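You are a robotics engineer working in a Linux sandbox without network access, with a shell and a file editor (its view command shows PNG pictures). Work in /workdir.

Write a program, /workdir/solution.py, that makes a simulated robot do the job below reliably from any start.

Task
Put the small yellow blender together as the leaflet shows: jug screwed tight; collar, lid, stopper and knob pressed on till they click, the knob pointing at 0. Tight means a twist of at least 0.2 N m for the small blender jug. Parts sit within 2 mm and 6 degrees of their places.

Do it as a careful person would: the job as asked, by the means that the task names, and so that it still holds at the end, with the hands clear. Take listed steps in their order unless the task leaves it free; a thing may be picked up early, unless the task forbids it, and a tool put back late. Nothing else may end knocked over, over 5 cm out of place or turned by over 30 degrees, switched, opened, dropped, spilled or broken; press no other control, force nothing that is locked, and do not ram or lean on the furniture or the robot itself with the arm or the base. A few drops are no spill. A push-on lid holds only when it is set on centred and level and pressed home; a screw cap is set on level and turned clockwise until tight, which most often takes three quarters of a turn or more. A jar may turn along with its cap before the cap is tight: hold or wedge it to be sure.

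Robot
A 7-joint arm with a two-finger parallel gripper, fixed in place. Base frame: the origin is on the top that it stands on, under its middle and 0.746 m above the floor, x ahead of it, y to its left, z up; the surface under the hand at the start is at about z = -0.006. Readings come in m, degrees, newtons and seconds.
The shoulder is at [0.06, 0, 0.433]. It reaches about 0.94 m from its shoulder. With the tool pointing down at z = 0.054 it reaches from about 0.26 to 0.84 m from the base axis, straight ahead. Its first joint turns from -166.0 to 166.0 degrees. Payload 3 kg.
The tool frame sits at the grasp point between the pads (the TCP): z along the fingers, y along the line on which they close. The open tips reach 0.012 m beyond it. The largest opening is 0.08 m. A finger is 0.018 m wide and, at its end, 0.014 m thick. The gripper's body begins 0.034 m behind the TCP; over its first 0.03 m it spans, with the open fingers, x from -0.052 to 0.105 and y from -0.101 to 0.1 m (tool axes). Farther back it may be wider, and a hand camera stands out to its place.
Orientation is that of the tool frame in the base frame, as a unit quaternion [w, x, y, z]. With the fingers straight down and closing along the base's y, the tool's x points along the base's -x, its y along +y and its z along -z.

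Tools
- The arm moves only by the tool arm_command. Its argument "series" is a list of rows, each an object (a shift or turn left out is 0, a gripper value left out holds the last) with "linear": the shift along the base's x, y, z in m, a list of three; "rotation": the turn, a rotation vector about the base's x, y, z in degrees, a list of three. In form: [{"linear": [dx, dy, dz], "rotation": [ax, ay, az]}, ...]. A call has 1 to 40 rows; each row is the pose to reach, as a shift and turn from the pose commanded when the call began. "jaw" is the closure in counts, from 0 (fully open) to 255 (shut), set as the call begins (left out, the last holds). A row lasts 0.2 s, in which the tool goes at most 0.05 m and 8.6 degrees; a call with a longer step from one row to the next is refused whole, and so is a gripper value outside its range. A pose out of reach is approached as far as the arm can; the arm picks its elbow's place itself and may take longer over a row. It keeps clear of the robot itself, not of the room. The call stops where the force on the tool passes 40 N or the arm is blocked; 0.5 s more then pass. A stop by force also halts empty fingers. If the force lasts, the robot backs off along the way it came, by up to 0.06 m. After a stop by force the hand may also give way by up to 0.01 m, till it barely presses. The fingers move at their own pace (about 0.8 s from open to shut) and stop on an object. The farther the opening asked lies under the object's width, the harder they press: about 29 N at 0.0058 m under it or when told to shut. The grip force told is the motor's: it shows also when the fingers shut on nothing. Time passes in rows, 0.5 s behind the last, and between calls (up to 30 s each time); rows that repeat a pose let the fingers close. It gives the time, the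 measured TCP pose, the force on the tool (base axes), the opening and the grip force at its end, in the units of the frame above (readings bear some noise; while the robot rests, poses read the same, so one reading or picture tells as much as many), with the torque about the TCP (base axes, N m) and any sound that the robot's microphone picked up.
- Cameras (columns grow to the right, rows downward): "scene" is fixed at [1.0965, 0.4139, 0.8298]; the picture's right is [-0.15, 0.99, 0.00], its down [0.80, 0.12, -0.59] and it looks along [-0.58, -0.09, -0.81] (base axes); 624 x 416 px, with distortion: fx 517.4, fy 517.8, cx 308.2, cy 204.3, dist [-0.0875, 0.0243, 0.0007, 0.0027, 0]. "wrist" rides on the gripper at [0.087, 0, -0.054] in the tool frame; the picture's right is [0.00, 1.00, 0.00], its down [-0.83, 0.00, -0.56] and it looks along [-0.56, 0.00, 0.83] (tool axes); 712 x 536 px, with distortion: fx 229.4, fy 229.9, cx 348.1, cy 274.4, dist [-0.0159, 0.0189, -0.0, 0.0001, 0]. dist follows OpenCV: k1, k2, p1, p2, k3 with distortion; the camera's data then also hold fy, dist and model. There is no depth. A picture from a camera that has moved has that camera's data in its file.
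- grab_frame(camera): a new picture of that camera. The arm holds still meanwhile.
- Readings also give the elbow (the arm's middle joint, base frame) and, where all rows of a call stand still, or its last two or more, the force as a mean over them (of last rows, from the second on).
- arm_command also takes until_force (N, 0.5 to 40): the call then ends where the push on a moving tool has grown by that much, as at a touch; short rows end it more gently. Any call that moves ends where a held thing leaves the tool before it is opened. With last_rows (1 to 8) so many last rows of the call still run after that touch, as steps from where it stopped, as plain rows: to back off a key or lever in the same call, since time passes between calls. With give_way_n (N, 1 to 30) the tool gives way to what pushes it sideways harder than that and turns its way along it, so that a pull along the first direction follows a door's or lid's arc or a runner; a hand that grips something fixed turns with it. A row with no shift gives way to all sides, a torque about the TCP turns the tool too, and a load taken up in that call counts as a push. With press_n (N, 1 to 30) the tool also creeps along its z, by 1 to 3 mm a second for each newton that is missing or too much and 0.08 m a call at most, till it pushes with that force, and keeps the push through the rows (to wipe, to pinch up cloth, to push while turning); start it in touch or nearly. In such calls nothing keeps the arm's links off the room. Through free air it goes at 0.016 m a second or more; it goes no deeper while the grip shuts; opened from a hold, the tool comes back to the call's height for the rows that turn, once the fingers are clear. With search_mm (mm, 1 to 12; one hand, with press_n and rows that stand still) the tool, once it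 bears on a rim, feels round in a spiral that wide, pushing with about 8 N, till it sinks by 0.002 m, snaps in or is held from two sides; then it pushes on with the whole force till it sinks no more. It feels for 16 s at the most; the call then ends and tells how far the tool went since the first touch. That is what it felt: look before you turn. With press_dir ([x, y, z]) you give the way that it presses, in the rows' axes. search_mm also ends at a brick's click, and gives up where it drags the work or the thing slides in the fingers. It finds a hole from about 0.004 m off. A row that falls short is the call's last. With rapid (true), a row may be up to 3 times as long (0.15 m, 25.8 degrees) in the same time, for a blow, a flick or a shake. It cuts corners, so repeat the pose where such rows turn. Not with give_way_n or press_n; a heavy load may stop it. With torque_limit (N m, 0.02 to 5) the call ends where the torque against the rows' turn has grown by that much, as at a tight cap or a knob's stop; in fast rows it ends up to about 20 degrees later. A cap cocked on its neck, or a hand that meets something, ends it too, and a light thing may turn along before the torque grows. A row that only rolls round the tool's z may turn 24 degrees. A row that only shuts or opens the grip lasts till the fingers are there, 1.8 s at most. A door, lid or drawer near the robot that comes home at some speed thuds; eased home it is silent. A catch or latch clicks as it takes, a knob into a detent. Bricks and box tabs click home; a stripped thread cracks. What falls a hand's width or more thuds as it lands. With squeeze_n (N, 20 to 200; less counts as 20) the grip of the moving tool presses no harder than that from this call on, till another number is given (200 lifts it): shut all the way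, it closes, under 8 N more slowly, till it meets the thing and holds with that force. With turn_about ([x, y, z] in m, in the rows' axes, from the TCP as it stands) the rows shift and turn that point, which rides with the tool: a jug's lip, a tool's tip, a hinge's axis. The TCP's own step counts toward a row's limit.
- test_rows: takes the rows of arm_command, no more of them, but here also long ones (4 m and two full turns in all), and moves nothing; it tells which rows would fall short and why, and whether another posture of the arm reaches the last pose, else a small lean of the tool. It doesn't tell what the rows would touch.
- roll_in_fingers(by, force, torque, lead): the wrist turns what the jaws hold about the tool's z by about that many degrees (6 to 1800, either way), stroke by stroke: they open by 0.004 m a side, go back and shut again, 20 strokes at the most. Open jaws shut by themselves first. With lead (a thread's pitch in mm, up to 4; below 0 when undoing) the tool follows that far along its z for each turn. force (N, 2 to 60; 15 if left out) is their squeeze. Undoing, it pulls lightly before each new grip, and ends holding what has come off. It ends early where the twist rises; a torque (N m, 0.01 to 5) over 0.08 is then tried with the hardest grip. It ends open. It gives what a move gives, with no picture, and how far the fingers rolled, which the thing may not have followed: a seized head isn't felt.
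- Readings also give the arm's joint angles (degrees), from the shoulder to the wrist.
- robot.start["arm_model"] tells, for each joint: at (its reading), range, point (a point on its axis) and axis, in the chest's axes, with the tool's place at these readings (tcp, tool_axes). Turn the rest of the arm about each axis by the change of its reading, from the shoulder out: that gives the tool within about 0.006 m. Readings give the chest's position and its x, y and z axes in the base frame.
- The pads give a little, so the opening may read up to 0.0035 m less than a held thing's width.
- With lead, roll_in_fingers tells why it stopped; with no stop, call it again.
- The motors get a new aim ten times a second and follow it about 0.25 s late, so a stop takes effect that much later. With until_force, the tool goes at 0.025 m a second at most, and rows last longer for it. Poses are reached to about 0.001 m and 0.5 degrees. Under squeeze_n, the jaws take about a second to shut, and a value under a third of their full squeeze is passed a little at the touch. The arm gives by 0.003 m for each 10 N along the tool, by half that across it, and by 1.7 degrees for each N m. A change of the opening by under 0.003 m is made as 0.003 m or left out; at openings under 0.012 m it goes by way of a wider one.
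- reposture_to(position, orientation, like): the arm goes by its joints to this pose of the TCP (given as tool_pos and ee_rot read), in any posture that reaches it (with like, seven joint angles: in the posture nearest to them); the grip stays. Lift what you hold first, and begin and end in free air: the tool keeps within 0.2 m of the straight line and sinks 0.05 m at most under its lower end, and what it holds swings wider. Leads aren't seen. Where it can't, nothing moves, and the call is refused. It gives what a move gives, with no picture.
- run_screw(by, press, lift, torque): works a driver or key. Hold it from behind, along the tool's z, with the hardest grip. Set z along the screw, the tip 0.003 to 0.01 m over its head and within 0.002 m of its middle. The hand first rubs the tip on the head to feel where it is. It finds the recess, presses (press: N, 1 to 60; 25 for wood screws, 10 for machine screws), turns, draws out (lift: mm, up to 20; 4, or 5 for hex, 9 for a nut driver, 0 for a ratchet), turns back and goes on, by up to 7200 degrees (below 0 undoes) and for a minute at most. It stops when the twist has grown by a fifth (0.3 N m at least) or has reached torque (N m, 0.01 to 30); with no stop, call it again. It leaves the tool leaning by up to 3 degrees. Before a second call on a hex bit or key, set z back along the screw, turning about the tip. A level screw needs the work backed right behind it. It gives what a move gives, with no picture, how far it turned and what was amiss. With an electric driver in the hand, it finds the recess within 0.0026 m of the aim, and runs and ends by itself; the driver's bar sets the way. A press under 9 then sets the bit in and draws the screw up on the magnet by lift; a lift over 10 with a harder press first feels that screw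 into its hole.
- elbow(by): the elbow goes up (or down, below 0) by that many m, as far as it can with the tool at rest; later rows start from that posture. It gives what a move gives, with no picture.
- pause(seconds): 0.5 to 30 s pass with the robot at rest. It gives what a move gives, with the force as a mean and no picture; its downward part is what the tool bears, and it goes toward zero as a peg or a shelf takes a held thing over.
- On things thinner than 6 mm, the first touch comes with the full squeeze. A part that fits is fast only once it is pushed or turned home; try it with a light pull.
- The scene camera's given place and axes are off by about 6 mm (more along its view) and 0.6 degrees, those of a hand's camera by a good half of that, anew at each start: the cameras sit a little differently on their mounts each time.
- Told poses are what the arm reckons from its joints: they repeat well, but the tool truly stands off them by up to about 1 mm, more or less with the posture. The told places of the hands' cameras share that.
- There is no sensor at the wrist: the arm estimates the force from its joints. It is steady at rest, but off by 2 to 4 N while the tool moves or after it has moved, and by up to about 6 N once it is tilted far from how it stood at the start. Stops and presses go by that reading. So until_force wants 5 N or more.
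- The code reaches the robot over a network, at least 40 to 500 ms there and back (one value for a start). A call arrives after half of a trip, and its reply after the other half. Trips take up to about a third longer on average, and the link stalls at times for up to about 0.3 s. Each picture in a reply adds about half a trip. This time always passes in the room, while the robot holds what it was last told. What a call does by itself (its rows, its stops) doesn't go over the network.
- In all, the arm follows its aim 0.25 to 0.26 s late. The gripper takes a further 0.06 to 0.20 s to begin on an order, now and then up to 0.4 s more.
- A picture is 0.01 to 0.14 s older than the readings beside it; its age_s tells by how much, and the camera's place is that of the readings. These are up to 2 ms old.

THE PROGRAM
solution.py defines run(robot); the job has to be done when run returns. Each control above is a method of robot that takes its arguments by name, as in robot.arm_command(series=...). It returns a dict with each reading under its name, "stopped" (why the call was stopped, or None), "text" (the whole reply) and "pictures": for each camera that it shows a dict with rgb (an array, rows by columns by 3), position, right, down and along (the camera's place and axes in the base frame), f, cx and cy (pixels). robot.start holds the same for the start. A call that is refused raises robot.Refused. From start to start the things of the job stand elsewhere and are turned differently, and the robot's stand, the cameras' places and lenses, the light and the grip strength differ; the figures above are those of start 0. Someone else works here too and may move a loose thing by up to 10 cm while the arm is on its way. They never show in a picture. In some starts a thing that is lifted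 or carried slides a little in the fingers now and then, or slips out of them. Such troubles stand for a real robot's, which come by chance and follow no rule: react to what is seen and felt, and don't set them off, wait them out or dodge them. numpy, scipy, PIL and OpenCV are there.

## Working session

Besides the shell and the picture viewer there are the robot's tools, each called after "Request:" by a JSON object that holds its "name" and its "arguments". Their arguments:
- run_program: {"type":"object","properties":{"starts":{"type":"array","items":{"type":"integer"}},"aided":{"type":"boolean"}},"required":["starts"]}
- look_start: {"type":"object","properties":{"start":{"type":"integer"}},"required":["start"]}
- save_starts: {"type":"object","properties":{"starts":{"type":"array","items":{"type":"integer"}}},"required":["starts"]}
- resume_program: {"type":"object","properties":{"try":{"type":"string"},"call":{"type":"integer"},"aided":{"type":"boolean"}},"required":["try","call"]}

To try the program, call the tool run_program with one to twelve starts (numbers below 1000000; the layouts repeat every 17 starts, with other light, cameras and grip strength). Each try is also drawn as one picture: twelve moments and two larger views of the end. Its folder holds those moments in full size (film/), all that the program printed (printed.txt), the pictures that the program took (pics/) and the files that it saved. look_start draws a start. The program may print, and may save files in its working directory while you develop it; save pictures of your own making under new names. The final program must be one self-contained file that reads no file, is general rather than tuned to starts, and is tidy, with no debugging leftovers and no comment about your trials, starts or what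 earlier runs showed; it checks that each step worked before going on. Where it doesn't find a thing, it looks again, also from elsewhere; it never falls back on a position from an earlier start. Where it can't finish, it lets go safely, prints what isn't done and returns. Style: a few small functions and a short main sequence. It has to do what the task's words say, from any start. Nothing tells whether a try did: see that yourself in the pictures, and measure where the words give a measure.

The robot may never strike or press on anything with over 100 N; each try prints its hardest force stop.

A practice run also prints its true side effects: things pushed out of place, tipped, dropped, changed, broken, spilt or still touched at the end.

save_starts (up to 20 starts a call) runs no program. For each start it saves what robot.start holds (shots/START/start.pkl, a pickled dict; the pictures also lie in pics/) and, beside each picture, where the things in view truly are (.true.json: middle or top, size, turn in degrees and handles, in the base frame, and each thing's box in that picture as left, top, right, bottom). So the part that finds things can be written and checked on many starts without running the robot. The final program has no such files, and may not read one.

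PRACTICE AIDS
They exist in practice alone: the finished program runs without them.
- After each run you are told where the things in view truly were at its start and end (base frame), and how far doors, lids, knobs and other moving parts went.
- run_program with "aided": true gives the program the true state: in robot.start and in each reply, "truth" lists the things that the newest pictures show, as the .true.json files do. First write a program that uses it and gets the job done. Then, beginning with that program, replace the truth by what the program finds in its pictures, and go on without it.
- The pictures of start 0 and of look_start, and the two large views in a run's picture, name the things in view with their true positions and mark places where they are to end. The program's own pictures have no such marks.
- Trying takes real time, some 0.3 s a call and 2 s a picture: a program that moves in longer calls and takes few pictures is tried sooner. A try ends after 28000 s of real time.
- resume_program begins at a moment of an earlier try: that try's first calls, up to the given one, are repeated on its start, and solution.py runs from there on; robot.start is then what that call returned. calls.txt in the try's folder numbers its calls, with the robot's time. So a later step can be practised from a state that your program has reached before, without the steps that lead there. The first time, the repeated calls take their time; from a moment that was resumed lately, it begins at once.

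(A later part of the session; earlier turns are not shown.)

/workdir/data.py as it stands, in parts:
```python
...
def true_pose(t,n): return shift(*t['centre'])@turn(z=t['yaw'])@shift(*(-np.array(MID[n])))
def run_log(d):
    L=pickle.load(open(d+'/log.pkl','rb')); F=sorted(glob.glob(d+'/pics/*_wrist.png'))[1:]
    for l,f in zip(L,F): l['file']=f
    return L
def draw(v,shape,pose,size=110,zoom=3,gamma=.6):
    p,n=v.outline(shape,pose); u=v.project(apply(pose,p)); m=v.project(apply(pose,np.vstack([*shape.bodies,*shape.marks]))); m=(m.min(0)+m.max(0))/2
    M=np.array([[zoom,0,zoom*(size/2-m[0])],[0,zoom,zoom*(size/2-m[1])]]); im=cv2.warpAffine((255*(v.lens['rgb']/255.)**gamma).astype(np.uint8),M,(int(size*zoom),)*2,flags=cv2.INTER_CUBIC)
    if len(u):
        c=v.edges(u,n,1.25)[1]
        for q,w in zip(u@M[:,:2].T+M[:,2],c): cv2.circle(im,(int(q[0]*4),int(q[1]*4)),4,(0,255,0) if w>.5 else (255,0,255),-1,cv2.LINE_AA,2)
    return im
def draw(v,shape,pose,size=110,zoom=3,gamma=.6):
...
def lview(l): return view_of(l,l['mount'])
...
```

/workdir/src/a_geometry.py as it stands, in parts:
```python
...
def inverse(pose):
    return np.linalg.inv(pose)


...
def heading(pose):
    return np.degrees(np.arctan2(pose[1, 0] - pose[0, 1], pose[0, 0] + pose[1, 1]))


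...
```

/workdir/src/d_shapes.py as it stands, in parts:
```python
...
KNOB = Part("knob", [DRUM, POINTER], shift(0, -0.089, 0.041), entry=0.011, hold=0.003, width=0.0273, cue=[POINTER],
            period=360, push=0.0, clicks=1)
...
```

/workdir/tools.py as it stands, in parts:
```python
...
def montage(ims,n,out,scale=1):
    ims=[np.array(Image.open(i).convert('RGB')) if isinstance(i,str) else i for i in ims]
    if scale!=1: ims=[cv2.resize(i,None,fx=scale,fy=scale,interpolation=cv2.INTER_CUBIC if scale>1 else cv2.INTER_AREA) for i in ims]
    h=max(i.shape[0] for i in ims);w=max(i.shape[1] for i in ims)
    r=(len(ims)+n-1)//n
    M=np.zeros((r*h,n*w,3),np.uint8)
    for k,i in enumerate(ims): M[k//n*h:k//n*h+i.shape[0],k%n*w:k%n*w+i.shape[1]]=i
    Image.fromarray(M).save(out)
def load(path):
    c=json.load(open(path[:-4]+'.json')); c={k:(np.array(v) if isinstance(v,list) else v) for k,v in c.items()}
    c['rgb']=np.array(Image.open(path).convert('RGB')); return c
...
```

```bash
cd /workdir && cat src/g_steps.py dbg.py build.sh sub.py mkresume.py
```

```text
# ---------------------------------------------------------------- grips

FINGERTIP = 0.0123
FINGER_SIDE = 0.009


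def grip_on(part, yaw, lean, side):
    """The tool's pose in the part's frame, with the fingers' lowest corner at the part's holding height."""
    corner = 0.0043 * np.cos(np.radians(lean)) + FINGER_SIDE * abs(np.sin(np.radians(lean)))
    flare = turn(x=2.7 * side * (part is JUG))
    return turn(z=yaw) @ shift(0, side * part.wall, part.hold + corner) @ hand(0, lean) @ flare @ shift(z=-0.008)


def grips_on(part, leans):
    grips = [grip_on(part, yaw, lean, side) for yaw in part.yaws for lean in leans
             for side in ((1, -1) if part.wall else (0,))]
    return [grip for grip in grips if part is not JUG or grip[0, 3] > -0.025]


def strain(tool, points, obstacles, lift, liked_yaw):
    """How awkward it is to bring the hand down to this pose; infinite if it cannot be done."""
    if not (in_reach(tool) and in_reach(raised(tool, lift))):
        return np.inf
    room = obstacles.clearance(apply(tool, points))
    if room < 0.002:
        return np.inf
    upright = tool @ hand(0)
    return max(0.012 - room, 0) / 0.002 + tilt(upright) / 8 + abs(wrap(heading(upright) - liked_yaw)) / 90


def plan(bench, part):
    """The grip, and the part's pose on the base, that suit both taking it and setting it on."""
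    obstacles, points = bench.obstacles(but=part), hand_points(part.width + part.slack)
    seats = [part.seat @ turn(z=yaw + part.winding) for yaw in np.arange(0, 360, part.period)]
    yaw, options = heading(bench.board), []
    for grip in grips_on(part, part.leans):
        taking = strain(bench.loose[part] @ grip, points, obstacles, part.approach, yaw)
        if taking < np.inf:
            options += [(-taking - strain(bench.base @ seat @ grip, PALM, obstacles, part.entry + 0.02,
                                          yaw + 170 * (part is JUG)), grip, seat) for seat in seats]
    ease, *choice = best(options)
    if not options or ease == -np.inf:
        return None
    return choice


# ---------------------------------------------------------------- steps

def draw_lid_nearer(bench):
    """Hooks one finger into the lid's hole and slides it toward the robot."""
    arm, lid = bench.arm, bench.loose[LID]
    hooks = [shift(*lid[:3, 3]) @ turn(z=bearing(lid)) @ shift(-0.008, 0, 0.019) @ turn(y=-lean) @ hand(90)
             @ shift(0, 0.04, -FINGERTIP) for lean in range(11)]
    hook = next((hook for hook in hooks if in_reach(hook)), hooks[-1])
    inward = -turn(z=bearing(lid))[:3, 0]
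    arm.jaws(0.08)
    bench.fly(raised(hook, 0.035))
    if bench.look().support(LID.shape[:1], lid) < 0.1:
        raise Retry("it has been moved")
    if arm.feel(hook, 0.002) or arm.feel(shift(*0.085 * inward) @ hook, force=12):
        raise Retry("the finger met something")
    eased = shift(*0.08 * inward)
    arm.move(eased @ hook, raised(eased @ hook, 0.035), step=0.01)
    bench.loose[LID] = eased @ lid


def choose_grip(bench, part):
    yaw = heading(bench.board)
    choice = plan(bench, part) if part in bench.loose else None
    if choice:
        yaw = heading(bench.loose[part] @ choice[0] @ hand(0))
    for _ in range(3):
        view = bench.locate(part, yaw)
        choice = plan(bench, part)
        if choice:
            return view, *choice
        if part is not LID:
            break
        draw_lid_nearer(bench)
    raise GiveUp(f"the {part.name} cannot be reached")


def pick_up(bench, part):
    arm = bench.arm
    from_above, grip, seat = choose_grip(bench, part)
    arm.jaws(part.width + part.slack)
    bench.fly(raised(bench.loose[part] @ grip, part.approach))
    close = bench.look()
    pose = refine([from_above, close], part.shape, bench.loose[part], STANDING)
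    if close.support(part.shape[:1], pose, part.colour) < 0.25:
        raise Retry("it has been moved")
    bench.loose[part] = pose
    arm.move(raised(pose @ grip, part.approach - 0.01))
    if arm.feel(pose @ grip):
        if apart(arm.pose, pose @ grip) > 0.002:
            raise Retry("the fingers met something")
        arm.move(raised(arm.aim, 0.0005))
    arm.jaws(0.036 if part is LID else 0)
    grip = inverse(pose) @ arm.pose
    if not holds(arm, part):
        arm.jaws(part.width + part.slack)
        raise Retry("the fingers did not get it")
    arm.move(raised(arm.aim, 0.02), step=0.007)
    return grip, seat


def holds(arm, part):
    return arm.reading["grip_force"] > 2 and max(part.width - 0.008, 0.002) < arm.opening < part.width + 0.004


def grip_as_seen(bench, part, grip):
    """The grip as the hand camera shows it, for a part may have slid or turned between the fingers."""
    view, arm = bench.look(), bench.arm
    if not holds(arm, part):
        raise Retry("it slipped out of the fingers")
    return inverse(pose_in_hand(view, part, arm.pose, grip, arm.opening)) @ arm.pose


def set_on(bench, part, grip, seat):
    """Carries the part over its seat and lowers it until it rests there."""
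    arm, goal = bench.arm, bench.base @ seat
    bench.fly(raised(goal @ grip, part.entry + 0.025), part, grip)
    tool = goal @ grip_as_seen(bench, part, grip)
    landing = tool[2, 3] + part.proud
    arm.move(raised(tool, part.entry + 0.005), step=0.01)
    touched = arm.feel(at_height(tool, landing - 0.005), 0.0012, 5)
    if arm.pose[2, 3] > landing + 0.002:
        arm.press(8, search_mm=3)
        touched = arm.feel(at_height(arm.aim, landing - 0.005), 0.0012, 5)
    if not touched or arm.pose[2, 3] > landing + 0.002:
        raise Retry("it did not go into its seat")
    let_go(arm, part)


def let_go(arm, part):
    arm.jaws(max(arm.opening, part.width) + (0.006 if part in (ROTOR, GASKET) else 0.014))
    arm.move(raised(arm.aim, part.approach), step=0.01)


def press_home(bench, part):
    """Presses on the part's top with the fingertips until every catch that is open has clicked."""
    arm = bench.arm
    tool = hand(heading(arm.aim @ hand(0))) if part is not KNOB else arm.aim.copy()
    tool[:3, 3] = apply(bench.base @ part.seat, [0, 0, part.height])
    tool = tool @ shift(np.clip(0.1 * tool[2, 0], -FINGER_SIDE, FINGER_SIDE), 0, -FINGERTIP)
    due = sum(other.clicks for other in {part, *bench.fitted})
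    arm.jaws(part.push)
    arm.move(raised(tool, 0.025), raised(tool, 0.012), step=0.01)
    arm.feel(raised(tool, -0.004), 0.002)
    for force in (14, 22, 29, 34):
        arm.press(force)
        if arm.clicks >= due:
            break
    arm.move(raised(arm.aim, 0.025), step=0.01)
    if arm.clicks < due:
        print("it did not click")


def jug_on_base(bench):
    """Looks down on the jug in the collar and returns its pose."""
    seat = bench.base @ JUG.seat
    view = bench.look_down_on(raised(seat, JUG.height), JUG.radius, heading(bench.board) + 150)
    bench.track_base(view)
    score, jug = spot(view, JUG, [raised(seat, lift) for lift in (0, 0.003, 0.006)])
    if score < SEEN:
        raise Retry("it does not stand in the collar")
    return shift(*refine([view], JUG.shape, jug, UPRIGHT)[:3, 3]) @ turn(z=heading(jug))


def take_rim(bench, jug):
    """Pinches the jug's rim where the wrist has the longest way to turn."""
    arm = bench.arm
    tool = max((jug @ grip for grip in grips_on(JUG, [0]) if in_reach(jug @ grip)), key=wrist_roll)
    arm.jaws(JUG.width + JUG.slack)
    bench.fly(raised(tool, JUG.approach))
    arm.move(raised(tool, JUG.approach - 0.02))
    if arm.feel(tool):
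        raise Retry("the fingers met its rim")
    arm.jaws(0)


def turn_jug(arm, axis, angle, rows, **options):
    """Turns the held jug clockwise and returns the twist against that, in N m."""
    series = [{"rotation": [0, 0, -angle * min(row / rows, 1)]} for row in range(1, rows + 3)]
    arm.command(series, turn_about=[*(axis - arm.pose[:3, 3])[:2], 0], press_n=3, press_dir=[0, 0, -1], **options)
    return (np.cross(arm.pose[:3, 3] - axis, arm.reading["ft_force"]) + arm.reading["torque"])[2]


def screw_tight(bench):
    """Runs the jug down its thread in long strokes, then tightens it in small steps."""
    arm, wound = bench.arm, 0.0
    jug = jug_on_base(bench)
    for _ in range(8):
        base = bench.base
        take_rim(bench, jug)
        start, twists = wrist_roll(arm.pose) + bearing(arm.pose) + wound, [0, 0]
        end = max(JUG.winding + 10, wound + 20)
        while np.mean(twists[-2:]) < TIGHT and wound < end and wrist_roll(arm.pose) > ROLL_RANGE[0] + 12:
            free = min(JUG.winding - 25 - wound, wrist_roll(arm.pose) - ROLL_RANGE[0] - 8, 140)
            if free > 10:
                twists.append(turn_jug(arm, jug[:3, 3], free, int(free / 6) + 1, torque_limit=0.5))
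            else:
                twists.append(turn_jug(arm, jug[:3, 3], 3.5, 2))
            wound = start - wrist_roll(arm.pose) - bearing(arm.pose)
        let_go(arm, JUG)
        jug = jug_on_base(bench)
        print('   stroke', round(wound), np.array(twists[2:]))
        if np.mean(twists[-2:]) >= TIGHT or wrap(heading(base) - heading(bench.base)) > 3:
            return
    raise GiveUp("the jug does not get tight")


TIGHT = 0.48


def inspect(bench, part, seat):
    """Looks at the blender and tells whether the part sits in its seat."""
    if part is KNOB:
        bench.fly(bench.base @ shift(0, -0.11, 0.12) @ hand(90, 15))
        view = bench.look()
    else:
        view = bench.look_down_on(raised(bench.base @ seat, part.height), max(part.radius, 0.03), heading(bench.board), 0.13)
    bench.track_base(view)
    score, pose = spot(view, part, [bench.base @ seat])
    if part in (JUG, LID):
        bench.base = shift(*(pose - bench.base)[:2, 3]) @ bench.base
    if part is JUG:
        bench.fitted[part] = inverse(bench.base) @ pose
    return score, pose


def fit(bench, part):
    arm = bench.arm
    for _ in range(5):
        try:
            grip, seat = pick_up(bench, part)
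            set_on(bench, part, grip, seat)
            bench.fitted[part] = seat
            del bench.loose[part]
            if part is JUG:
                screw_tight(bench)
            if part.push is not None:
                press_home(bench, part)
            inspect(bench, part, seat)
            return
        except Retry as trouble:
            print(f"The {part.name}: {trouble}")
            if holds(arm, part):
                raise GiveUp("still holding")
            arm.move(raised(arm.aim, 0.04))
    raise GiveUp(f"the {part.name} would not go on")


def run(robot):
    bench = Bench(robot)
    try:
        bench.find_base()
        bench.survey(PARTS)
        for part in PARTS:
            fit(bench, part)
    except (GiveUp, Retry) as trouble:
        print("Not done:", trouble)


# ======== debug
import pickle, time as _time
np.set_printoptions(precision=2,suppress=True,linewidth=200)
MID=dict(base=(0,-.029,.0415),collar=(0,0,.015),rotor=(0,0,.018),gasket=(0,0,.0018),jug=(-.0195,0,.0575),lid=(0,0,.013),stopper=(0,0,.0115),knob=(0,0,.0085))
D=dict(T={},log=[],B=None)
def _six(d): return np.r_[d[:3,3]*1e3,turn_between(np.eye(4),d)]
def _true(n): t=D['T'][n]; return shift(*t['centre'])@turn(z=t['yaw'])@shift(*(-np.array(MID[n])))
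def _wrap(owner,name,after):
    get=(lambda:getattr(owner,name)) if owner else (lambda:globals()[name]); f=get()
    def g(*a,**k):
        r=f(*a,**k); after(r,*a,**k); return r
    setattr(owner,name,g) if owner else globals().__setitem__(name,g)
def _init(r,b,robot):
    D['B']=b; grab=robot.grab_frame
    class R:
        def __getattr__(s,k): return getattr(robot,k)
        def grab_frame(s,camera):
            r=grab(camera=camera)
            for t in r.get('truth',[]): D['T'][t['name'].split()[-1]]=t
            if camera=='wrist':
                import sys; f=sys._getframe(); tags=[]; part=None
                while f: tags.append(f.f_code.co_name); part=part or f.f_locals.get('part'); f=f.f_back
                D['log'].append(dict(tag=[t for t in tags if t not in('g','grab_frame','look','look_down_on')][0],part=part and part.name,truth=dict(D['T']),tool=b.arm.pose,opening=b.arm.opening,mount=b.mount,base=b.base,board=b.board,loose={p.name:v for p,v in b.loose.items()},fitted={p.name:v for p,v in b.fitted.items()},grip=D.get('grip')))
                pickle.dump(D['log'],open('log.pkl','wb'))
            return r
    b.robot=R()
_wrap(Bench,'__init__',_init)
def _h(): return 1e3*(D['B'].arm.pose[2,3]-D['B'].base[2,3])
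def _t(): return '[%d #%d]'%(D['B'].arm.reading['time_s'],len(D['log'])-1)
def _picked(r,b,part):
    D['grip']=r[0]; u=b.arm.pose@hand(0); print(_t(),part.name.upper(),'yaw %d lean %d open %.4f F %.0f'%(wrap(heading(u)-heading(b.board)),tilt(u),b.arm.opening,b.arm.reading['grip_force']),'dz %.1f'%(1e3*(b.loose[part][2,3]-b.board[2,3]-part.rest)))
_wrap(None,'pick_up',_picked)
_wrap(None,'grip_as_seen',lambda r,b,part,grip:print('  in hand',((inverse(r)-inverse(grip))[:3,3]*1e3),turn_between(inverse(grip),inverse(r)),b.arm.opening,'%.2f %.2f'%(DBG[1][0],DBG[2][0])))
_wrap(Arm,'feel',lambda r,a,goal,*x,**k:r and print('  touch h %.1f short %.1f'%(_h(),1e3*(a.pose-goal)[2,3]),(a.pose-goal)[:2,3]*1e3))
_wrap(Arm,'press',lambda r,a,f,*x,**k:print('  press',f,k or '','h %.1f'%_h(),a.reading['ft_force'],(a.reading['stopped'] or '')[18:60]))
def _cmd(r,a,rows,**k):
    if a.reading.get('heard'): print('    heard',a.reading['heard'],'t',a.reading['time_s'],'rows',len(rows),[x for x in k if x not in('press_dir','turn_about')])
_wrap(Arm,'command',_cmd)
_wrap(None,'jug_on_base',lambda r,b:print('  jug on base',_six(inverse(b.base@JUG.seat)@r)[[0,1,2,5]],'base',_six(inverse(b.board)@b.base)[[0,1,5]]))
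_wrap(None,'take_rim',lambda r,b,j:print('  rim',b.arm.opening,b.arm.reading['ft_force'],round(wrist_roll(b.arm.pose))))
def _ins(r,b,part,seat):
    print('  inspect %.2f'%r[0],_six(inverse(b.base@part.seat)@r[1])[[0,1,5]],'base',_six(inverse(b.board)@b.base)[[0,1,5]],*(['TRUE',_six(inverse(_true('base')@part.seat)@_true(part.name))[[0,1,2,5]].round(1),D['T'][part.name]['tilt']] if part.name in D['T'] else []))
_wrap(None,'inspect',_ins)
cd /workdir; cat $(ls src/*.py | sort) > solution.py; [ "$1" = final ] || cat dbg.py >> solution.py; python3 -m py_compile solution.py
def sub(f,a,b):
    f='src/'+[x for x in sorted(__import__('os').listdir('src')) if x.startswith(f+'_')][0] if len(f)==1 else f
    s=open(f).read(); assert s.count(a)==1,(f,s.count(a),a); open(f,'w').write(s.replace(a,b))
import sys,pickle
l=pickle.load(open(sys.argv[1]+'/log.pkl','rb'))[int(sys.argv[2])]
f=lambda a:'np.array(%r)'%a.round(7).tolist()
d=lambda x:'{'+','.join('%s:%s'%(k.upper(),f(v)) for k,v in x.items())+'}'
open('solution.py','a').write(f'''
def _fb(b):
    b.mount={f(l['mount'])}; b.base={f(l['base'])}; b.board={f(l['board'])}; b.loose={d(l['loose'])}; b.fitted={d(l['fitted'])}
    PARTS[:]=[p for p in PARTS if p not in b.fitted]
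    def once(parts): del b.survey
    b.survey=once
Bench.find_base=_fb
''')
```

View /workdir/start0/pics/000_scene.png

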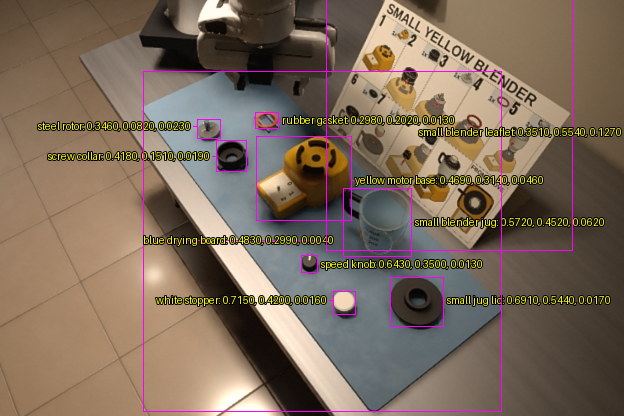

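```bash
cd /workdir && ls runs | tail -12; ls runs/019_start0; cat runs/019_start0/printed.txt | tail -30; cat data.py; cat t10.py
```

```text
015_start9
016_start1
016_start11
016_start12
016_start4
017_start0
017_start1
017_start7
018_start11
019_start0
019_start11
019_start7
calls.txt
film
film.png
log.pkl
pics
printed.txt
solution.py
Traceback (most recent call last):
  File "solution.py", line 994, in run
    fit(bench, part)
    ~~~^^^^^^^^^^^^^
  File "solution.py", line 977, in fit
    press_home(bench, part)
    ~~~~~~~~~~^^^^^^^^^^^^^
  File "solution.py", line 885, in press_home
    arm.press(force)
    ~~~~~~~~~^^^^^^^
  File "solution.py", line 1009, in g
    r=f(*a,**k); after(r,*a,**k); return r
  File "solution.py", line 184, in press
    self.command([{}] * rows, press_n=force, press_dir=[0, 0, -1], **options)
    ~~~~~~~~~~~~^^^^^^^^^^^^^^^^^^^^^^^^^^^^^^^^^^^^^^^^^^^^^^^^^^^^^^^^^^^^^
  File "solution.py", line 1009, in g
    r=f(*a,**k); after(r,*a,**k); return r
  File "solution.py", line 136, in command
    self.reading = self.robot.arm_command(series=rows, **options)
                   ~~~~~~~~~~~~~~~~~~~~~~^^^^^^^^^^^^^^^^^^^^^^^^
Refused: 34 is not a number from 1 to 30
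import glob,pickle,numpy as np,sys,time
from tools import load,montage,above,look_at
for f in sorted(glob.glob('src/[a-z]_*.py')): exec(compile(open(f).read(),f,'exec'))
np.set_printoptions(precision=2,suppress=True,linewidth=220)
MID=dict(base=(0,-.029,.0415),collar=(0,0,.015),rotor=(0,0,.018),gasket=(0,0,.0018),jug=(-.0195,0,.0575),lid=(0,0,.013),stopper=(0,0,.0115),knob=(0,0,.0085))
def true_pose(t,n): return shift(*t['centre'])@turn(z=t['yaw'])@shift(*(-np.array(MID[n])))
def run_log(d):
    L=pickle.load(open(d+'/log.pkl','rb')); F=sorted(glob.glob(d+'/pics/*_wrist.png'))[1:]
    for l,f in zip(L,F): l['file']=f
    return L
def draw(v,shape,pose,size=110,zoom=3,gamma=.6):
    p,n=v.outline(shape,pose); u=v.project(apply(pose,p)); m=v.project(apply(pose,np.vstack([*shape.bodies,*shape.marks]))); m=(m.min(0)+m.max(0))/2
    M=np.array([[zoom,0,zoom*(size/2-m[0])],[0,zoom,zoom*(size/2-m[1])]]); im=cv2.warpAffine((255*(v.lens['rgb']/255.)**gamma).astype(np.uint8),M,(int(size*zoom),)*2,flags=cv2.INTER_CUBIC)
    if len(u):
        c=v.edges(u,n,1.25)[1]
        for q,w in zip(u@M[:,:2].T+M[:,2],c): cv2.circle(im,(int(q[0]*4),int(q[1]*4)),4,(0,255,0) if w>.5 else (255,0,255),-1,cv2.LINE_AA,2)
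    return im
def draw(v,shape,pose,size=110,zoom=3,gamma=.6):
    p,n=v.outline(shape,pose); u=v.project(apply(pose,p)); m=v.project(apply(pose,np.vstack([b for f in shape for b in f.bodies]))); m=np.clip(m,0,[712,536])
    if size is None: size=1.25*np.ptp(m,axis=0).max(); zoom=zoom/size
    m=(m.min(0)+m.max(0))/2
    M=np.array([[zoom,0,zoom*(size/2-m[0])],[0,zoom,zoom*(size/2-m[1])]]); im=cv2.warpAffine((255*(v.lens['rgb']/255.)**gamma).astype(np.uint8),M,(int(round(size*zoom)),)*2,flags=cv2.INTER_CUBIC)
    if len(u):
        c=v.edges(u,n,1.25)[1]
        for q,w in zip(u@M[:,:2].T+M[:,2],c): cv2.circle(im,(int(q[0]*4),int(q[1]*4)),4,(0,255,0) if w>.5 else (255,0,255),-1,cv2.LINE_AA,2)
    return im
RUNS=['runs/015_start%d'%i for i in(1,2,4,5,6,7,9,12)]+['runs/014_start11']
def view_of(l,mount=np.eye(4),extra=()): return View(load(l['file']),mount,[apply(l['tool'],b) for b in fingers(l['opening'])]+list(extra),.72)
def six(d): return np.r_[d[:3,3]*1e3,turn_between(np.eye(4),d)]
PN={p.name:p for p in PARTS}
def lview(l): return view_of(l,l['mount'])
def lbench(l):
    b=Bench.__new__(Bench); b.base=l['base']; b.board=l['board']; b.mount=l['mount']; b.loose={PN[k]:v for k,v in l['loose'].items()}; b.fitted={PN[k]:v for k,v in l['fitted'].items()}; return b
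from data import *
import data; ims=[]
for r in sorted(glob.glob(sys.argv[1])):
  for l in run_log(r):
    if l['tag']=='grip_as_seen' and l['part'] in sys.argv[2]:
        v=lview(l); part=PN[l['part']]; tool=l['tool']; grip=l['grip']; q0=tool@inverse(grip); t=time.time()
        q=pose_in_hand(v,part,tool,grip,l['opening']); R=tool[:3,:3]
        print(r[5:],part.name,*['%.2f %s %s'%(s,(((p-q0)[:3,3]*1e3)@R).round(1),(turn_between(q0,p)@R).round(1)) for s,p in data.DBG[1:]],round(time.time()-t,1))
        ims.append(draw(v,data.DBG[0],q,None,380,.5))
montage(ims,4,'v/a.png')
```

```bash
cd /workdir && grep -n -A14 KNOB runs/019_start0/printed.txt | head -20; python3 t10.py 'runs/01[6-9]*' knob; tail -22 runs/019_start0/calls.txt | cut -c1-220
```

```text
46:[442 #39] KNOB yaw 94 lean 21 open 0.0268 F 29 dz -0.1
47-  in hand [-0.07  0.   -0.5 ] [ 5.61  0.02 13.78] 0.0268 0.75 0.76
48-  touch h 59.5 short 4.4 [-0.08  0.  ]
49-  touch h 73.5 short 4.0 [1.29 0.13]
50-  press 14  h 73.2 [-3.8, -0.8, 13.9] 
51-  press 22  h 72.4 [-7.5, -4.7, 24.2] 
52-  press 29  h 71.8 [-0.3, -2.8, 11.2] the force on the tool passed its limit at 
53-Traceback (most recent call last):
54-  File "<frozen runpy>", line 203, in _run_module_as_main
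55-  File "<frozen runpy>", line 88, in _run_code
58-  File "solution.py", line 994, in run
59-    fit(bench, part)
60-    ~~~^^^^^^^^^^^^^
188 424.6 s grab_frame
189 429.0 s arm_command
190 429.4 s grab_frame
191 431.5 s arm_command
192 434.8 s arm_command
193 435.1 s grab_frame
194 436.5 s arm_command
195 439.3 s arm_command
196 440.9 s arm_command
197 442.6 s arm_command
198 447.8 s arm_command
199 448.1 s grab_frame
200 450.1 s arm_command
201 453.8 s arm_command
202 455.3 s arm_command
203 457.3 s arm_command
204 458.9 s arm_command
205 460.5 s arm_command
206 463.3 s arm_command
207 465.2 s arm_command
208 467.0 s arm_command
209 468.4 s arm_commandTraceback (most recent call last):
  File "/workdir/t10.py", line 4, in <module>
    for l in run_log(r):
             ~~~~~~~^^^
  File "/workdir/data.py", line 8, in run_log
    L=pickle.load(open(d+'/log.pkl','rb')); F=sorted(glob.glob(d+'/pics/*_wrist.png'))[1:]
                  ~~~~^^^^^^^^^^^^^^^^^^^
FileNotFoundError: [Errno 2] No such file or directory: 'runs/018_start11/log.pkl'
```

View /workdir/v/a.png

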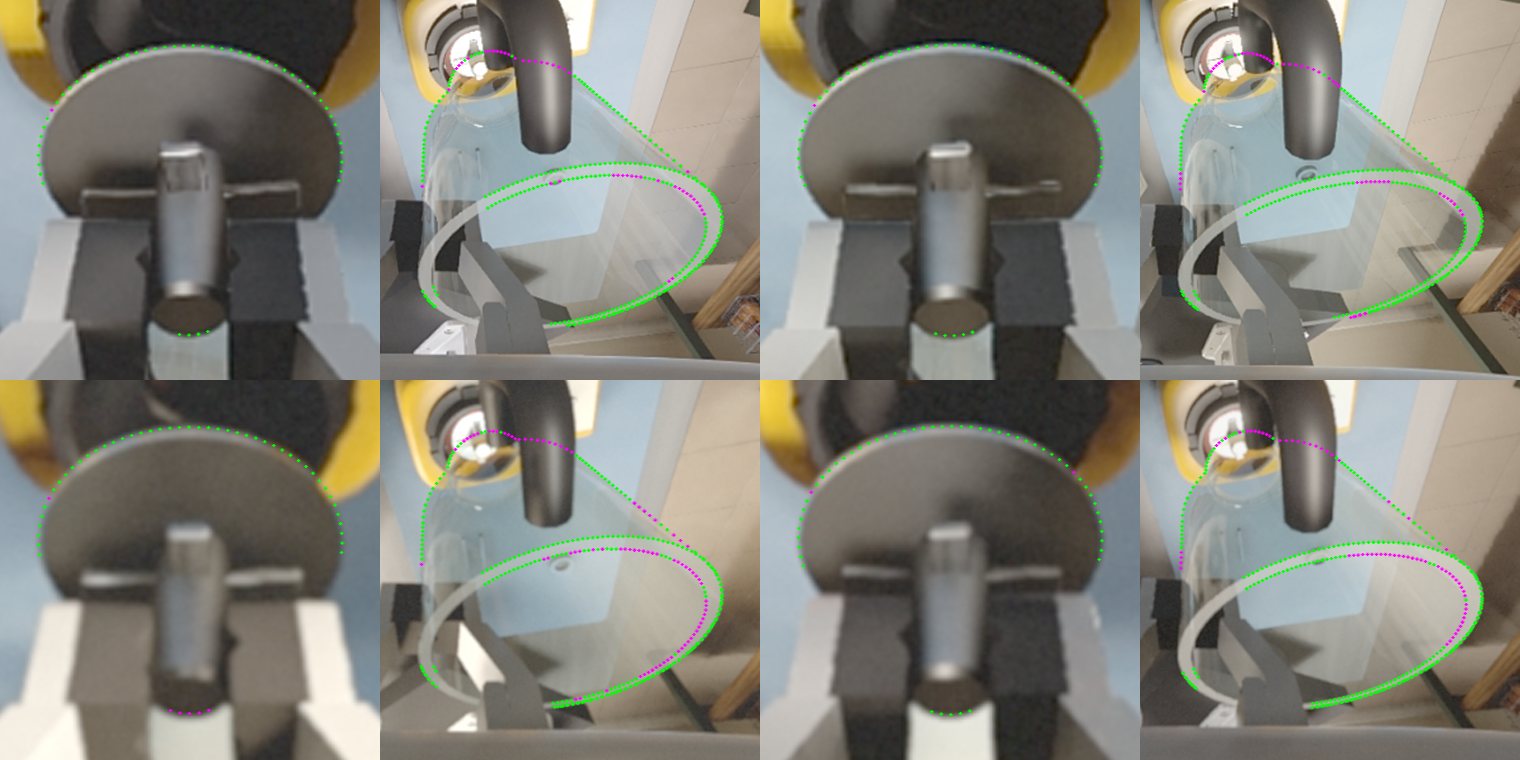

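```bash
cd /workdir && cat > t11.py <<'E'
from data import *
import os
ims=[]
for r in sorted(glob.glob(sys.argv[1])):
  if not os.path.exists(r+'/log.pkl'): continue
  for i,l in enumerate(run_log(r)):
    if l['part']=='knob' and l['tag'] in('locate','pick_up','grip_as_seen','inspect'):
        v=lview(l); T=true_pose(l['truth']['knob'],'knob')
        q=l['tool']@inverse(l['grip']) if l['tag']=='grip_as_seen' else l['loose'].get('knob',T)
        print(r[5:],i,l['tag'],'est %.1f true %.1f base %.1f'%(heading(q),heading(T),l['truth']['base']['yaw']),l['truth']['knob']['tilt'])
        ims.append(draw(v,KNOB.shape,q,None,300,.6))
montage(ims,3,'v/a.png')
E
python3 t11.py 'runs/01[6-9]*'
```

```text
019_start0 38 locate est 45.2 true 94.0 base 44.0 0
019_start0 39 pick_up est 47.0 true 94.0 base 44.0 0
019_start0 40 grip_as_seen est 44.0 true 89.0 base 44.0 0
```

View /workdir/v/a.png

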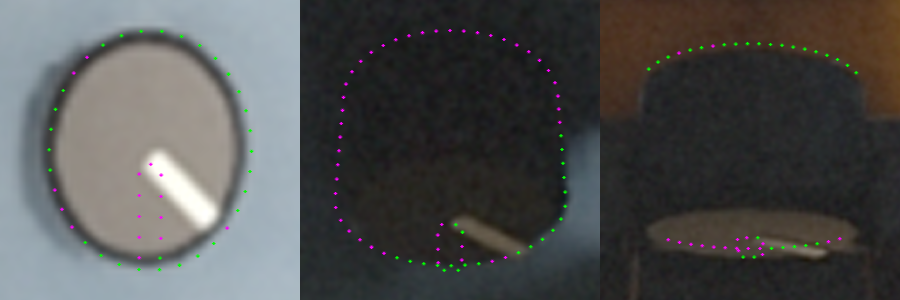

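```bash
cd /workdir && ls runs/019_start7/film; grep -n -A22 "LID" runs/019_start7/printed.txt | head -40; python3 - <<'E'
import pickle,numpy as np
s=pickle.load(open('shots/0/start.pkl','rb'))
for j in s['arm_model']['joints'] if 'joints' in s['arm_model'] else [s['arm_model']]: print(j)
print({k:v for k,v in s['arm_model'].items() if k!='joints'}); print(s.keys())
E
```

```text
00_0s.png
01_28s.png
02_49s.png
03_73s.png
04_91s.png
05_122s.png
06_147s.png
07_191s.png
08_225s.png
09_284s.png
10_338s.png
11_408s.png
36:[346 #35] LID yaw 0 lean 0 open 0.0367 F 4 dz 0.4
37-    heard thud t 350.5 rows 27 []
38-The lid: stopped in row 18: the held thing left the tool; the commanded pose is now the measured one
39-    heard pop t 382.9 rows 9 ['until_force']
40-  touch h 44.3 short 16.9 [ 7.13 -4.01]
41-The lid: the fingers met something
42-  touch h 44.7 short 17.2 [ 7.41 -3.48]
43-The lid: the fingers met something
44-  touch h 44.8 short 17.2 [ 6.99 -4.21]
45-The lid: the fingers met something
46-Not done: the lid would not go on
{'at': [29.5, 5.25, 2.0, 135.04, -0.28, 39.78, 31.73], 'range': [[-164.0, 164.0], [-99.0, 99.0], [-164.0, 164.0], [6.0, 174.0], [-164.0, 164.0], [-33.0, 179.0], [-209.0, 119.0]], 'point': [[0.06, 0.0, 0.0], [0.06, 0.0, 0.0], [0.0852, 0.0143, 0.3147], [0.1552, 0.0572, 0.3072], [0.4181, 0.2192, 0.0645], [0.4181, 0.2192, 0.0645], [0.4929, 0.2654, -0.0426]], 'axis': [[0.0, 0.0, 1.0], [-0.4924, 0.8704, 0.0], [0.0797, 0.0451, 0.9958], [-0.5224, 0.8527, 0.0032], [0.5435, 0.3359, -0.7693], [-0.5257, 0.8507, 0.0], [-0.001, -0.0006, -1.0]], 'slides': [False, False, False, False, False, False, False], 'tcp': [0.4928, 0.2653, -0.1426], 'tool_axes': [[-1.0, 0.0003, 0.001], [0.0003, 1.0, -0.0006], [-0.001, -0.0006, -1.0]]}
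{'at': [29.5, 5.25, 2.0, 135.04, -0.28, 39.78, 31.73], 'range': [[-164.0, 164.0], [-99.0, 99.0], [-164.0, 164.0], [6.0, 174.0], [-164.0, 164.0], [-33.0, 179.0], [-209.0, 119.0]], 'point': [[0.06, 0.0, 0.0], [0.06, 0.0, 0.0], [0.0852, 0.0143, 0.3147], [0.1552, 0.0572, 0.3072], [0.4181, 0.2192, 0.0645], [0.4181, 0.2192, 0.0645], [0.4929, 0.2654, -0.0426]], 'axis': [[0.0, 0.0, 1.0], [-0.4924, 0.8704, 0.0], [0.0797, 0.0451, 0.9958], [-0.5224, 0.8527, 0.0032], [0.5435, 0.3359, -0.7693], [-0.5257, 0.8507, 0.0], [-0.001, -0.0006, -1.0]], 'slides': [False, False, False, False, False, False, False], 'tcp': [0.4928, 0.2653, -0.1426], 'tool_axes': [[-1.0, 0.0003, 0.001], [0.0003, 1.0, -0.0006], [-0.001, -0.0006, -1.0]]}
dict_keys(['stopped', 'text', 'time_s', 'tool_pos', 'ee_rot', 'ft_force', 'torque', 'opening', 'grip_force', 'joint angles', 'elbow', 'chest position', 'chest axes', 'pictures', 'arm_model'])
```

View /workdir/runs/019_start7/film.png

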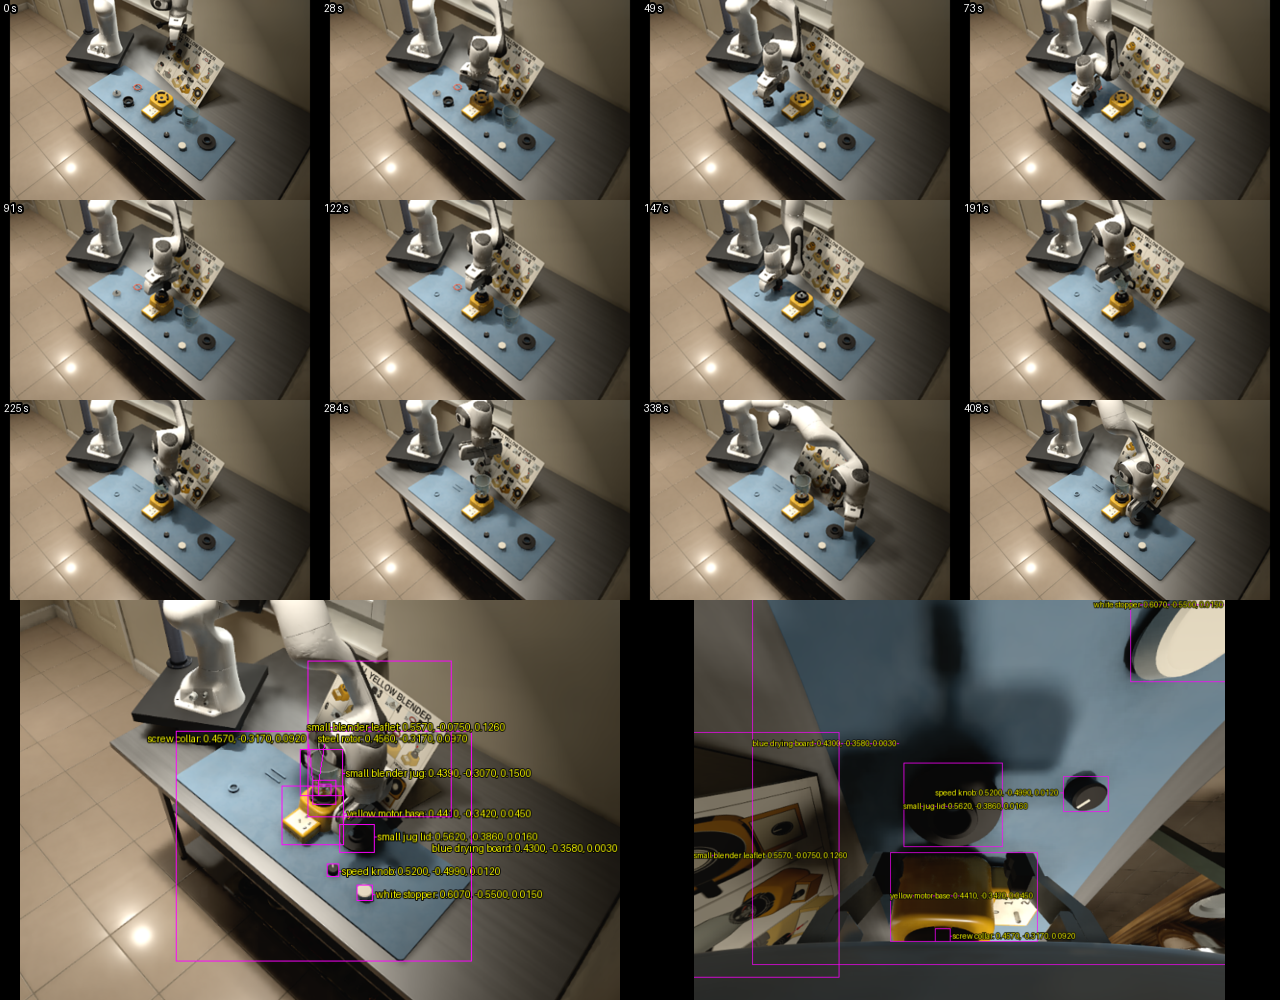

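```bash
cd /workdir && grep -i -h "lid" runs/0{0,1}*/printed.txt | grep -i -E "open|grip" | cut -c1-170 | head -20; grep -h -B2 -A1 -E "left the tool|slipped|did not get" runs/01[4-9]*/printed.txt | cut -c1-150 | head -60; sed -n 1,60p runs/019_start11/printed.txt | tail -28 | cut -c1-150
```

```text
[286 #28] LID yaw 1 lean 0 open 0.0370 F 3 dz 0.5
[260 #30] LID yaw 1 lean 0 open 0.0367 F 4 dz 0.7
[347 #31] LID yaw 1 lean 0 open 0.0372 F 3 dz 0.1
[309 #30] LID yaw 0 lean 0 open 0.0366 F 3 dz 0.3
[346 #35] LID yaw 0 lean 0 open 0.0367 F 4 dz 0.4
   turned 529.4 tz 0.06 rxF -0.06 0.0037 h 192.4 r 40.9 stopped in row 29: the torque grew by the amount asked; the commanded pose is now the measured
  inspect 0.85 [ 0.    0.   13.92] base [0.12 0.07 0.36] TRUE [-1.2 -0.3  0.  15. ] 0
The lid: the fingers did not get it
The lid: the fingers did not get it
The lid: the fingers did not get it
The lid: the fingers did not get it
The lid: the fingers did not get it
Not done: the lid would not go on
--
[60 #9] COLLAR yaw 11 lean 0 open 0.0578 F 42 dz 0.6
The collar: stopped in row 4: the held thing left the tool; the commanded pose is now the measured one
[79 #12] COLLAR yaw 10 lean 0 open 0.0583 F 44 dz 0.6
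--
[352 #34] STOPPER yaw 2 lean 7 open 0.0357 F 33 dz -0.2
    heard thud t 354.6 rows 29 []
The stopper: stopped in row 10: the held thing left the tool; the commanded pose is now the measured one
[374 #37] STOPPER yaw 0 lean 0 open 0.0356 F 33 dz -0.2
--
The collar: stopped in row 4: the held thing left the tool; the commanded pose is now the measured one
[76 #11] COLLAR yaw 5 lean 0 open 0.0576 F 45 dz 1.0
--
  press 14  h 214.5 [-2.5, 2.4, 14.1] 
  inspect 0.89 [0.   0.   1.82] base [ 1.9  -1.27 -0.76] TRUE [-1.6  0.1  0.   3. ] 0
The lid: the fingers did not get it
[346 #35] LID yaw 0 lean 0 open 0.0367 F 4 dz 0.4
    heard thud t 350.5 rows 27 []
The lid: stopped in row 18: the held thing left the tool; the commanded pose is now the measured one
    heard pop t 382.9 rows 9 ['until_force']
  jug on base [  -1.25    0.2     2.97 -117.78] base [ 1.04 -0.48  0.73]
   stroke 300 [ 0.01  0.   -0.04]
  rim 0.005 [1.1, -4.7, -0.2] 201
    heard pop t 230.3 rows 26 ['press_n', 'torque_limit']
    heard snap t 246.7 rows 2 ['jaw']
  jug on base [-1.22  0.16  0.29 99.33] base [ 1.2  -0.34  0.53]
   stroke 547 [-0.   -0.09  0.11  0.09  0.35  0.27  0.29  0.23  0.61  0.49]
  touch h 214.8 short 3.5 [0.04 0.44]
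  press 14  h 214.6 [-6.3, -6.0, 14.1] 
  inspect 0.88 [ 0.  -0.   3.1] base [-0.01 -0.44 -0.58] TRUE [-0.4  0.2  0.   3. ] 0
[309 #30] LID yaw 0 lean 0 open 0.0366 F 3 dz 0.3
  in hand [-0.14  0.14 -0.09] [-0.   -0.    0.12] 0.0366 0.80 0.79
  touch h 223.5 short 4.5 [0.25 0.08]
  touch h 234.2 short 4.9 [ 0.65 -0.17]
  press 14  h 234.0 [-1.6, -4.2, 12.8] 
    heard snap t 332.0 rows 5 ['press_n']
  press 22  h 233.0 [-4.0, -6.0, 20.3] 
  inspect 0.99 [-0.    0.   -0.11] base [ 0.01 -0.13 -0.41] TRUE [ 0.4  0.5  0.5 -1. ] 0
[352 #34] STOPPER yaw 2 lean 7 open 0.0357 F 33 dz -0.2
    heard thud t 354.6 rows 29 []
The stopper: stopped in row 10: the held thing left the tool; the commanded pose is now the measured one
[374 #37] STOPPER yaw 0 lean 0 open 0.0356 F 33 dz -0.2
  in hand [-3.32  0.1   1.72] [-0.4  -2.51  0.  ] 0.0356 0.70 0.98
  touch h 241.8 short 7.6 [0.11 0.25]
    heard snap, pop t 395.5 rows 5 ['press_n', 'search_mm']
  press 8 {'search_mm': 3} h 234.4 [-1.7, -1.1, -3.2] it sank and bears again, or is held from t
The stopper: it did not go into its seat
Not done: still holding
```

```bash
cd /workdir && grep -i -A5 "lid" runs/015_start{1,2,4}/printed.txt | cut -c1-200 | head -24; grep -n -i "lid" runs/015_start1/solution.py | head; grep -l -i lid runs/0*/printed.txt
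```

```text
1:"""Assembles the small yellow blender: collar, rotor, gasket, jug, lid, stopper, knob.
190:MID=dict(base=(0,-.030,.0415),collar=(0,0,.015),rotor=(0,0,.018),gasket=(0,0,.0018),jug=(-.0195,0,.0575),lid=(0,0,.013),stopper=(0,0,.0115),knob=(0,0,.0085))
205:    z0=np.mean([P(n)[2,3] for n in('base','collar','jug','lid','stopper','knob')]); B=lambda:at_height(P('base'),z0)
214:    for n,G in dict(rotor=g(.0235,0),gasket=shift(y=.0217)@g(.0003,0),collar=g(.012,45),knob=g(.003,90,15),jug=rim(0,1),stopper=g(.009,0,12),lid=shift(-.06)@g(.015,90)@turn(x=9)).items():
runs/003_start0/printed.txt
runs/004_start0/printed.txt
runs/013_start0/printed.txt
runs/014_start11/printed.txt
runs/016_start1/printed.txt
runs/016_start11/printed.txt
runs/016_start12/printed.txt
runs/016_start4/printed.txt
runs/017_start0/printed.txt
runs/017_start1/printed.txt
runs/019_start0/printed.txt
runs/019_start11/printed.txt
runs/019_start7/printed.txt
```

```bash
cd /workdir && for r in 013_start0 014_start11 016_start1; do echo == $r; grep -i -A4 -E "^(== )?lid|^lid|LID" runs/$r/printed.txt | cut -c1-200 | head -14; done; grep -n "jaws(" runs/016_start1/solution.py | head -8; grep -n -i "lid" runs/013_start0/solution.py | head
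```

```text
== 013_start0
10 {'stopped': None, 'text': 'would fall short: row 1 (row 1: the arm is stretched; short by 0.025 m and 1.0 degrees; no clear posture reaches the last pose from here)', 'would fall short': 'row 1 (ro
15 {'stopped': None, 'text': 'would fall short: row 1 (row 1: the arm is stretched; short by 0.012 m and 0.0 degrees; no clear posture reaches the last pose from here)', 'would fall short': 'row 1 (ro
20 {'stopped': None, 'text': 'every row is in reach', 'every row is in reach': '', 'truth': [{'name': 'yellow motor base', 'centre': [0.468, 0.314, 0.046], 'size': [0.12, 0.178, 0.083], 'yaw': 44.0, '
25 {'stopped': None, 'text': 'every row is in reach', 'every row is in reach': '', 'truth': [{'name': 'yellow motor base', 'centre': [0.468, 0.314, 0.046], 'size': [0.12, 0.178, 0.083], 'yaw': 44.0, '
at lid 204.3 [0.691, 0.5429, 0.0319] F [0.2, 0.5, -0.1] T [-0.01, 0.22, 0.08] o 0.0653 0.0  
[37.5, 86.6, 6.0, 44.1, -6.3, 24.5, -181.9]
grip 206.6 [0.6909, 0.543, 0.032] F [-0.7, 0.3, -0.7] T [-0.03, 0.13, 0.08] o 0.0271 28.5  
   truth lid [0.692, 0.544, 0.017] 44.0 0 [0.004, 0.03]
up 210.5 [0.6909, 0.5432, 0.268] F [1.7, 0.4, -0.6] T [0.0, 0.28, 0.05] o 0.0271 28.7  
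   truth lid [0.691, 0.544, 0.253] 44.0 0 [0.24, 0.266]
   truth lid [0.448, 0.335, 0.223] 47.0 0 [0.21, 0.237]
touch 218.8 [0.4479, 0.3354, 0.2288] F [-0.2, 0.0, 0.7] T [-0.1, 0.08, 0.15] o 0.0431 28.8 stopped in row 8: the force on the tool changed by as much as was asked; the commanded pose now lies on the r
   truth lid [0.449, 0.336, 0.213] 47.0 0 [0.2, 0.227]
press 221.3 [0.4479, 0.3354, 0.2285] F [-0.6, 0.1, 8.9] T [-0.18, 0.08, 0.11] o 0.0431 29.0  
== 014_start11
    G={'collar':lambda:g(.012,45),'rotor':lambda:g(.0235,0),'gasket':lambda:shift(y=.0217)@g(.0003,0),'jug':lambda:rim(0,1),'lid':lambda:far(n,.0135),'stopper':lambda:far(n,.009),'knob':lambda:g(.003,
  File "solution.py", line 222, in <lambda>
    G={'collar':lambda:g(.012,45),'rotor':lambda:g(.0235,0),'gasket':lambda:shift(y=.0217)@g(.0003,0),'jug':lambda:rim(0,1),'lid':lambda:far(n,.0135),'stopper':lambda:far(n,.009),'knob':lambda:g(.003,
                                                                                                                                         ~~~^^^^^^^^^
  File "solution.py", line 213, in far
    def far(n,h): return next(G for l in range(0,-50,-2) for G in [g(h,180,l)] if in_reach(at_height(shift(*P(n)[:3,3]),z0)@turn(z=heading(B()))@G))
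                         ~~~~^^^^^^^^^^^^^^^^^^^^^^^^^^^^^^^^^^^^^^^^^^^^^^^^^^^^^^^^^^^^^^^^^^^^^^^^^^^^^^^^^^^^^^^^^^^^^^^^^^^^^^^^^^^^^^^^^^^^^^^
== 016_start1
Not done: the lid is not to be seen
185:    def jaws(self, width):
718:    arm.jaws(.02); z = arm.pose[2, 3]; arm.move(raised(arm.aim, .04))
721:    arm.move(raised(t, .04)); arm.feel(t); arm.jaws(0)
780:    arm.jaws(0.08)
810:    arm.jaws(part.width + part.slack)
822:    arm.jaws(0.036 if part is LID else 0)
825:        arm.jaws(part.width + part.slack)
866:    arm.jaws(arm.opening + (0.006 if part in (ROTOR, GASKET) else 0.016))
107:    R=hand(by+180,-25); take('lid',f,.029,R,.065)
108:    A.go(ax+Z*.27); A.go(ax+Z*.236,step=.01); look(A,'lid'); A.go(ax+Z*.21,step=.002,until_force=6); say(A,'touch'); look(A,'lid')
110:        press(A,F,6,press_dir=[0,0,-1]); say(A,'press'); look(A,'lid')
112:    grip(A,.065); up(A,.28); look(A,'lid')
```

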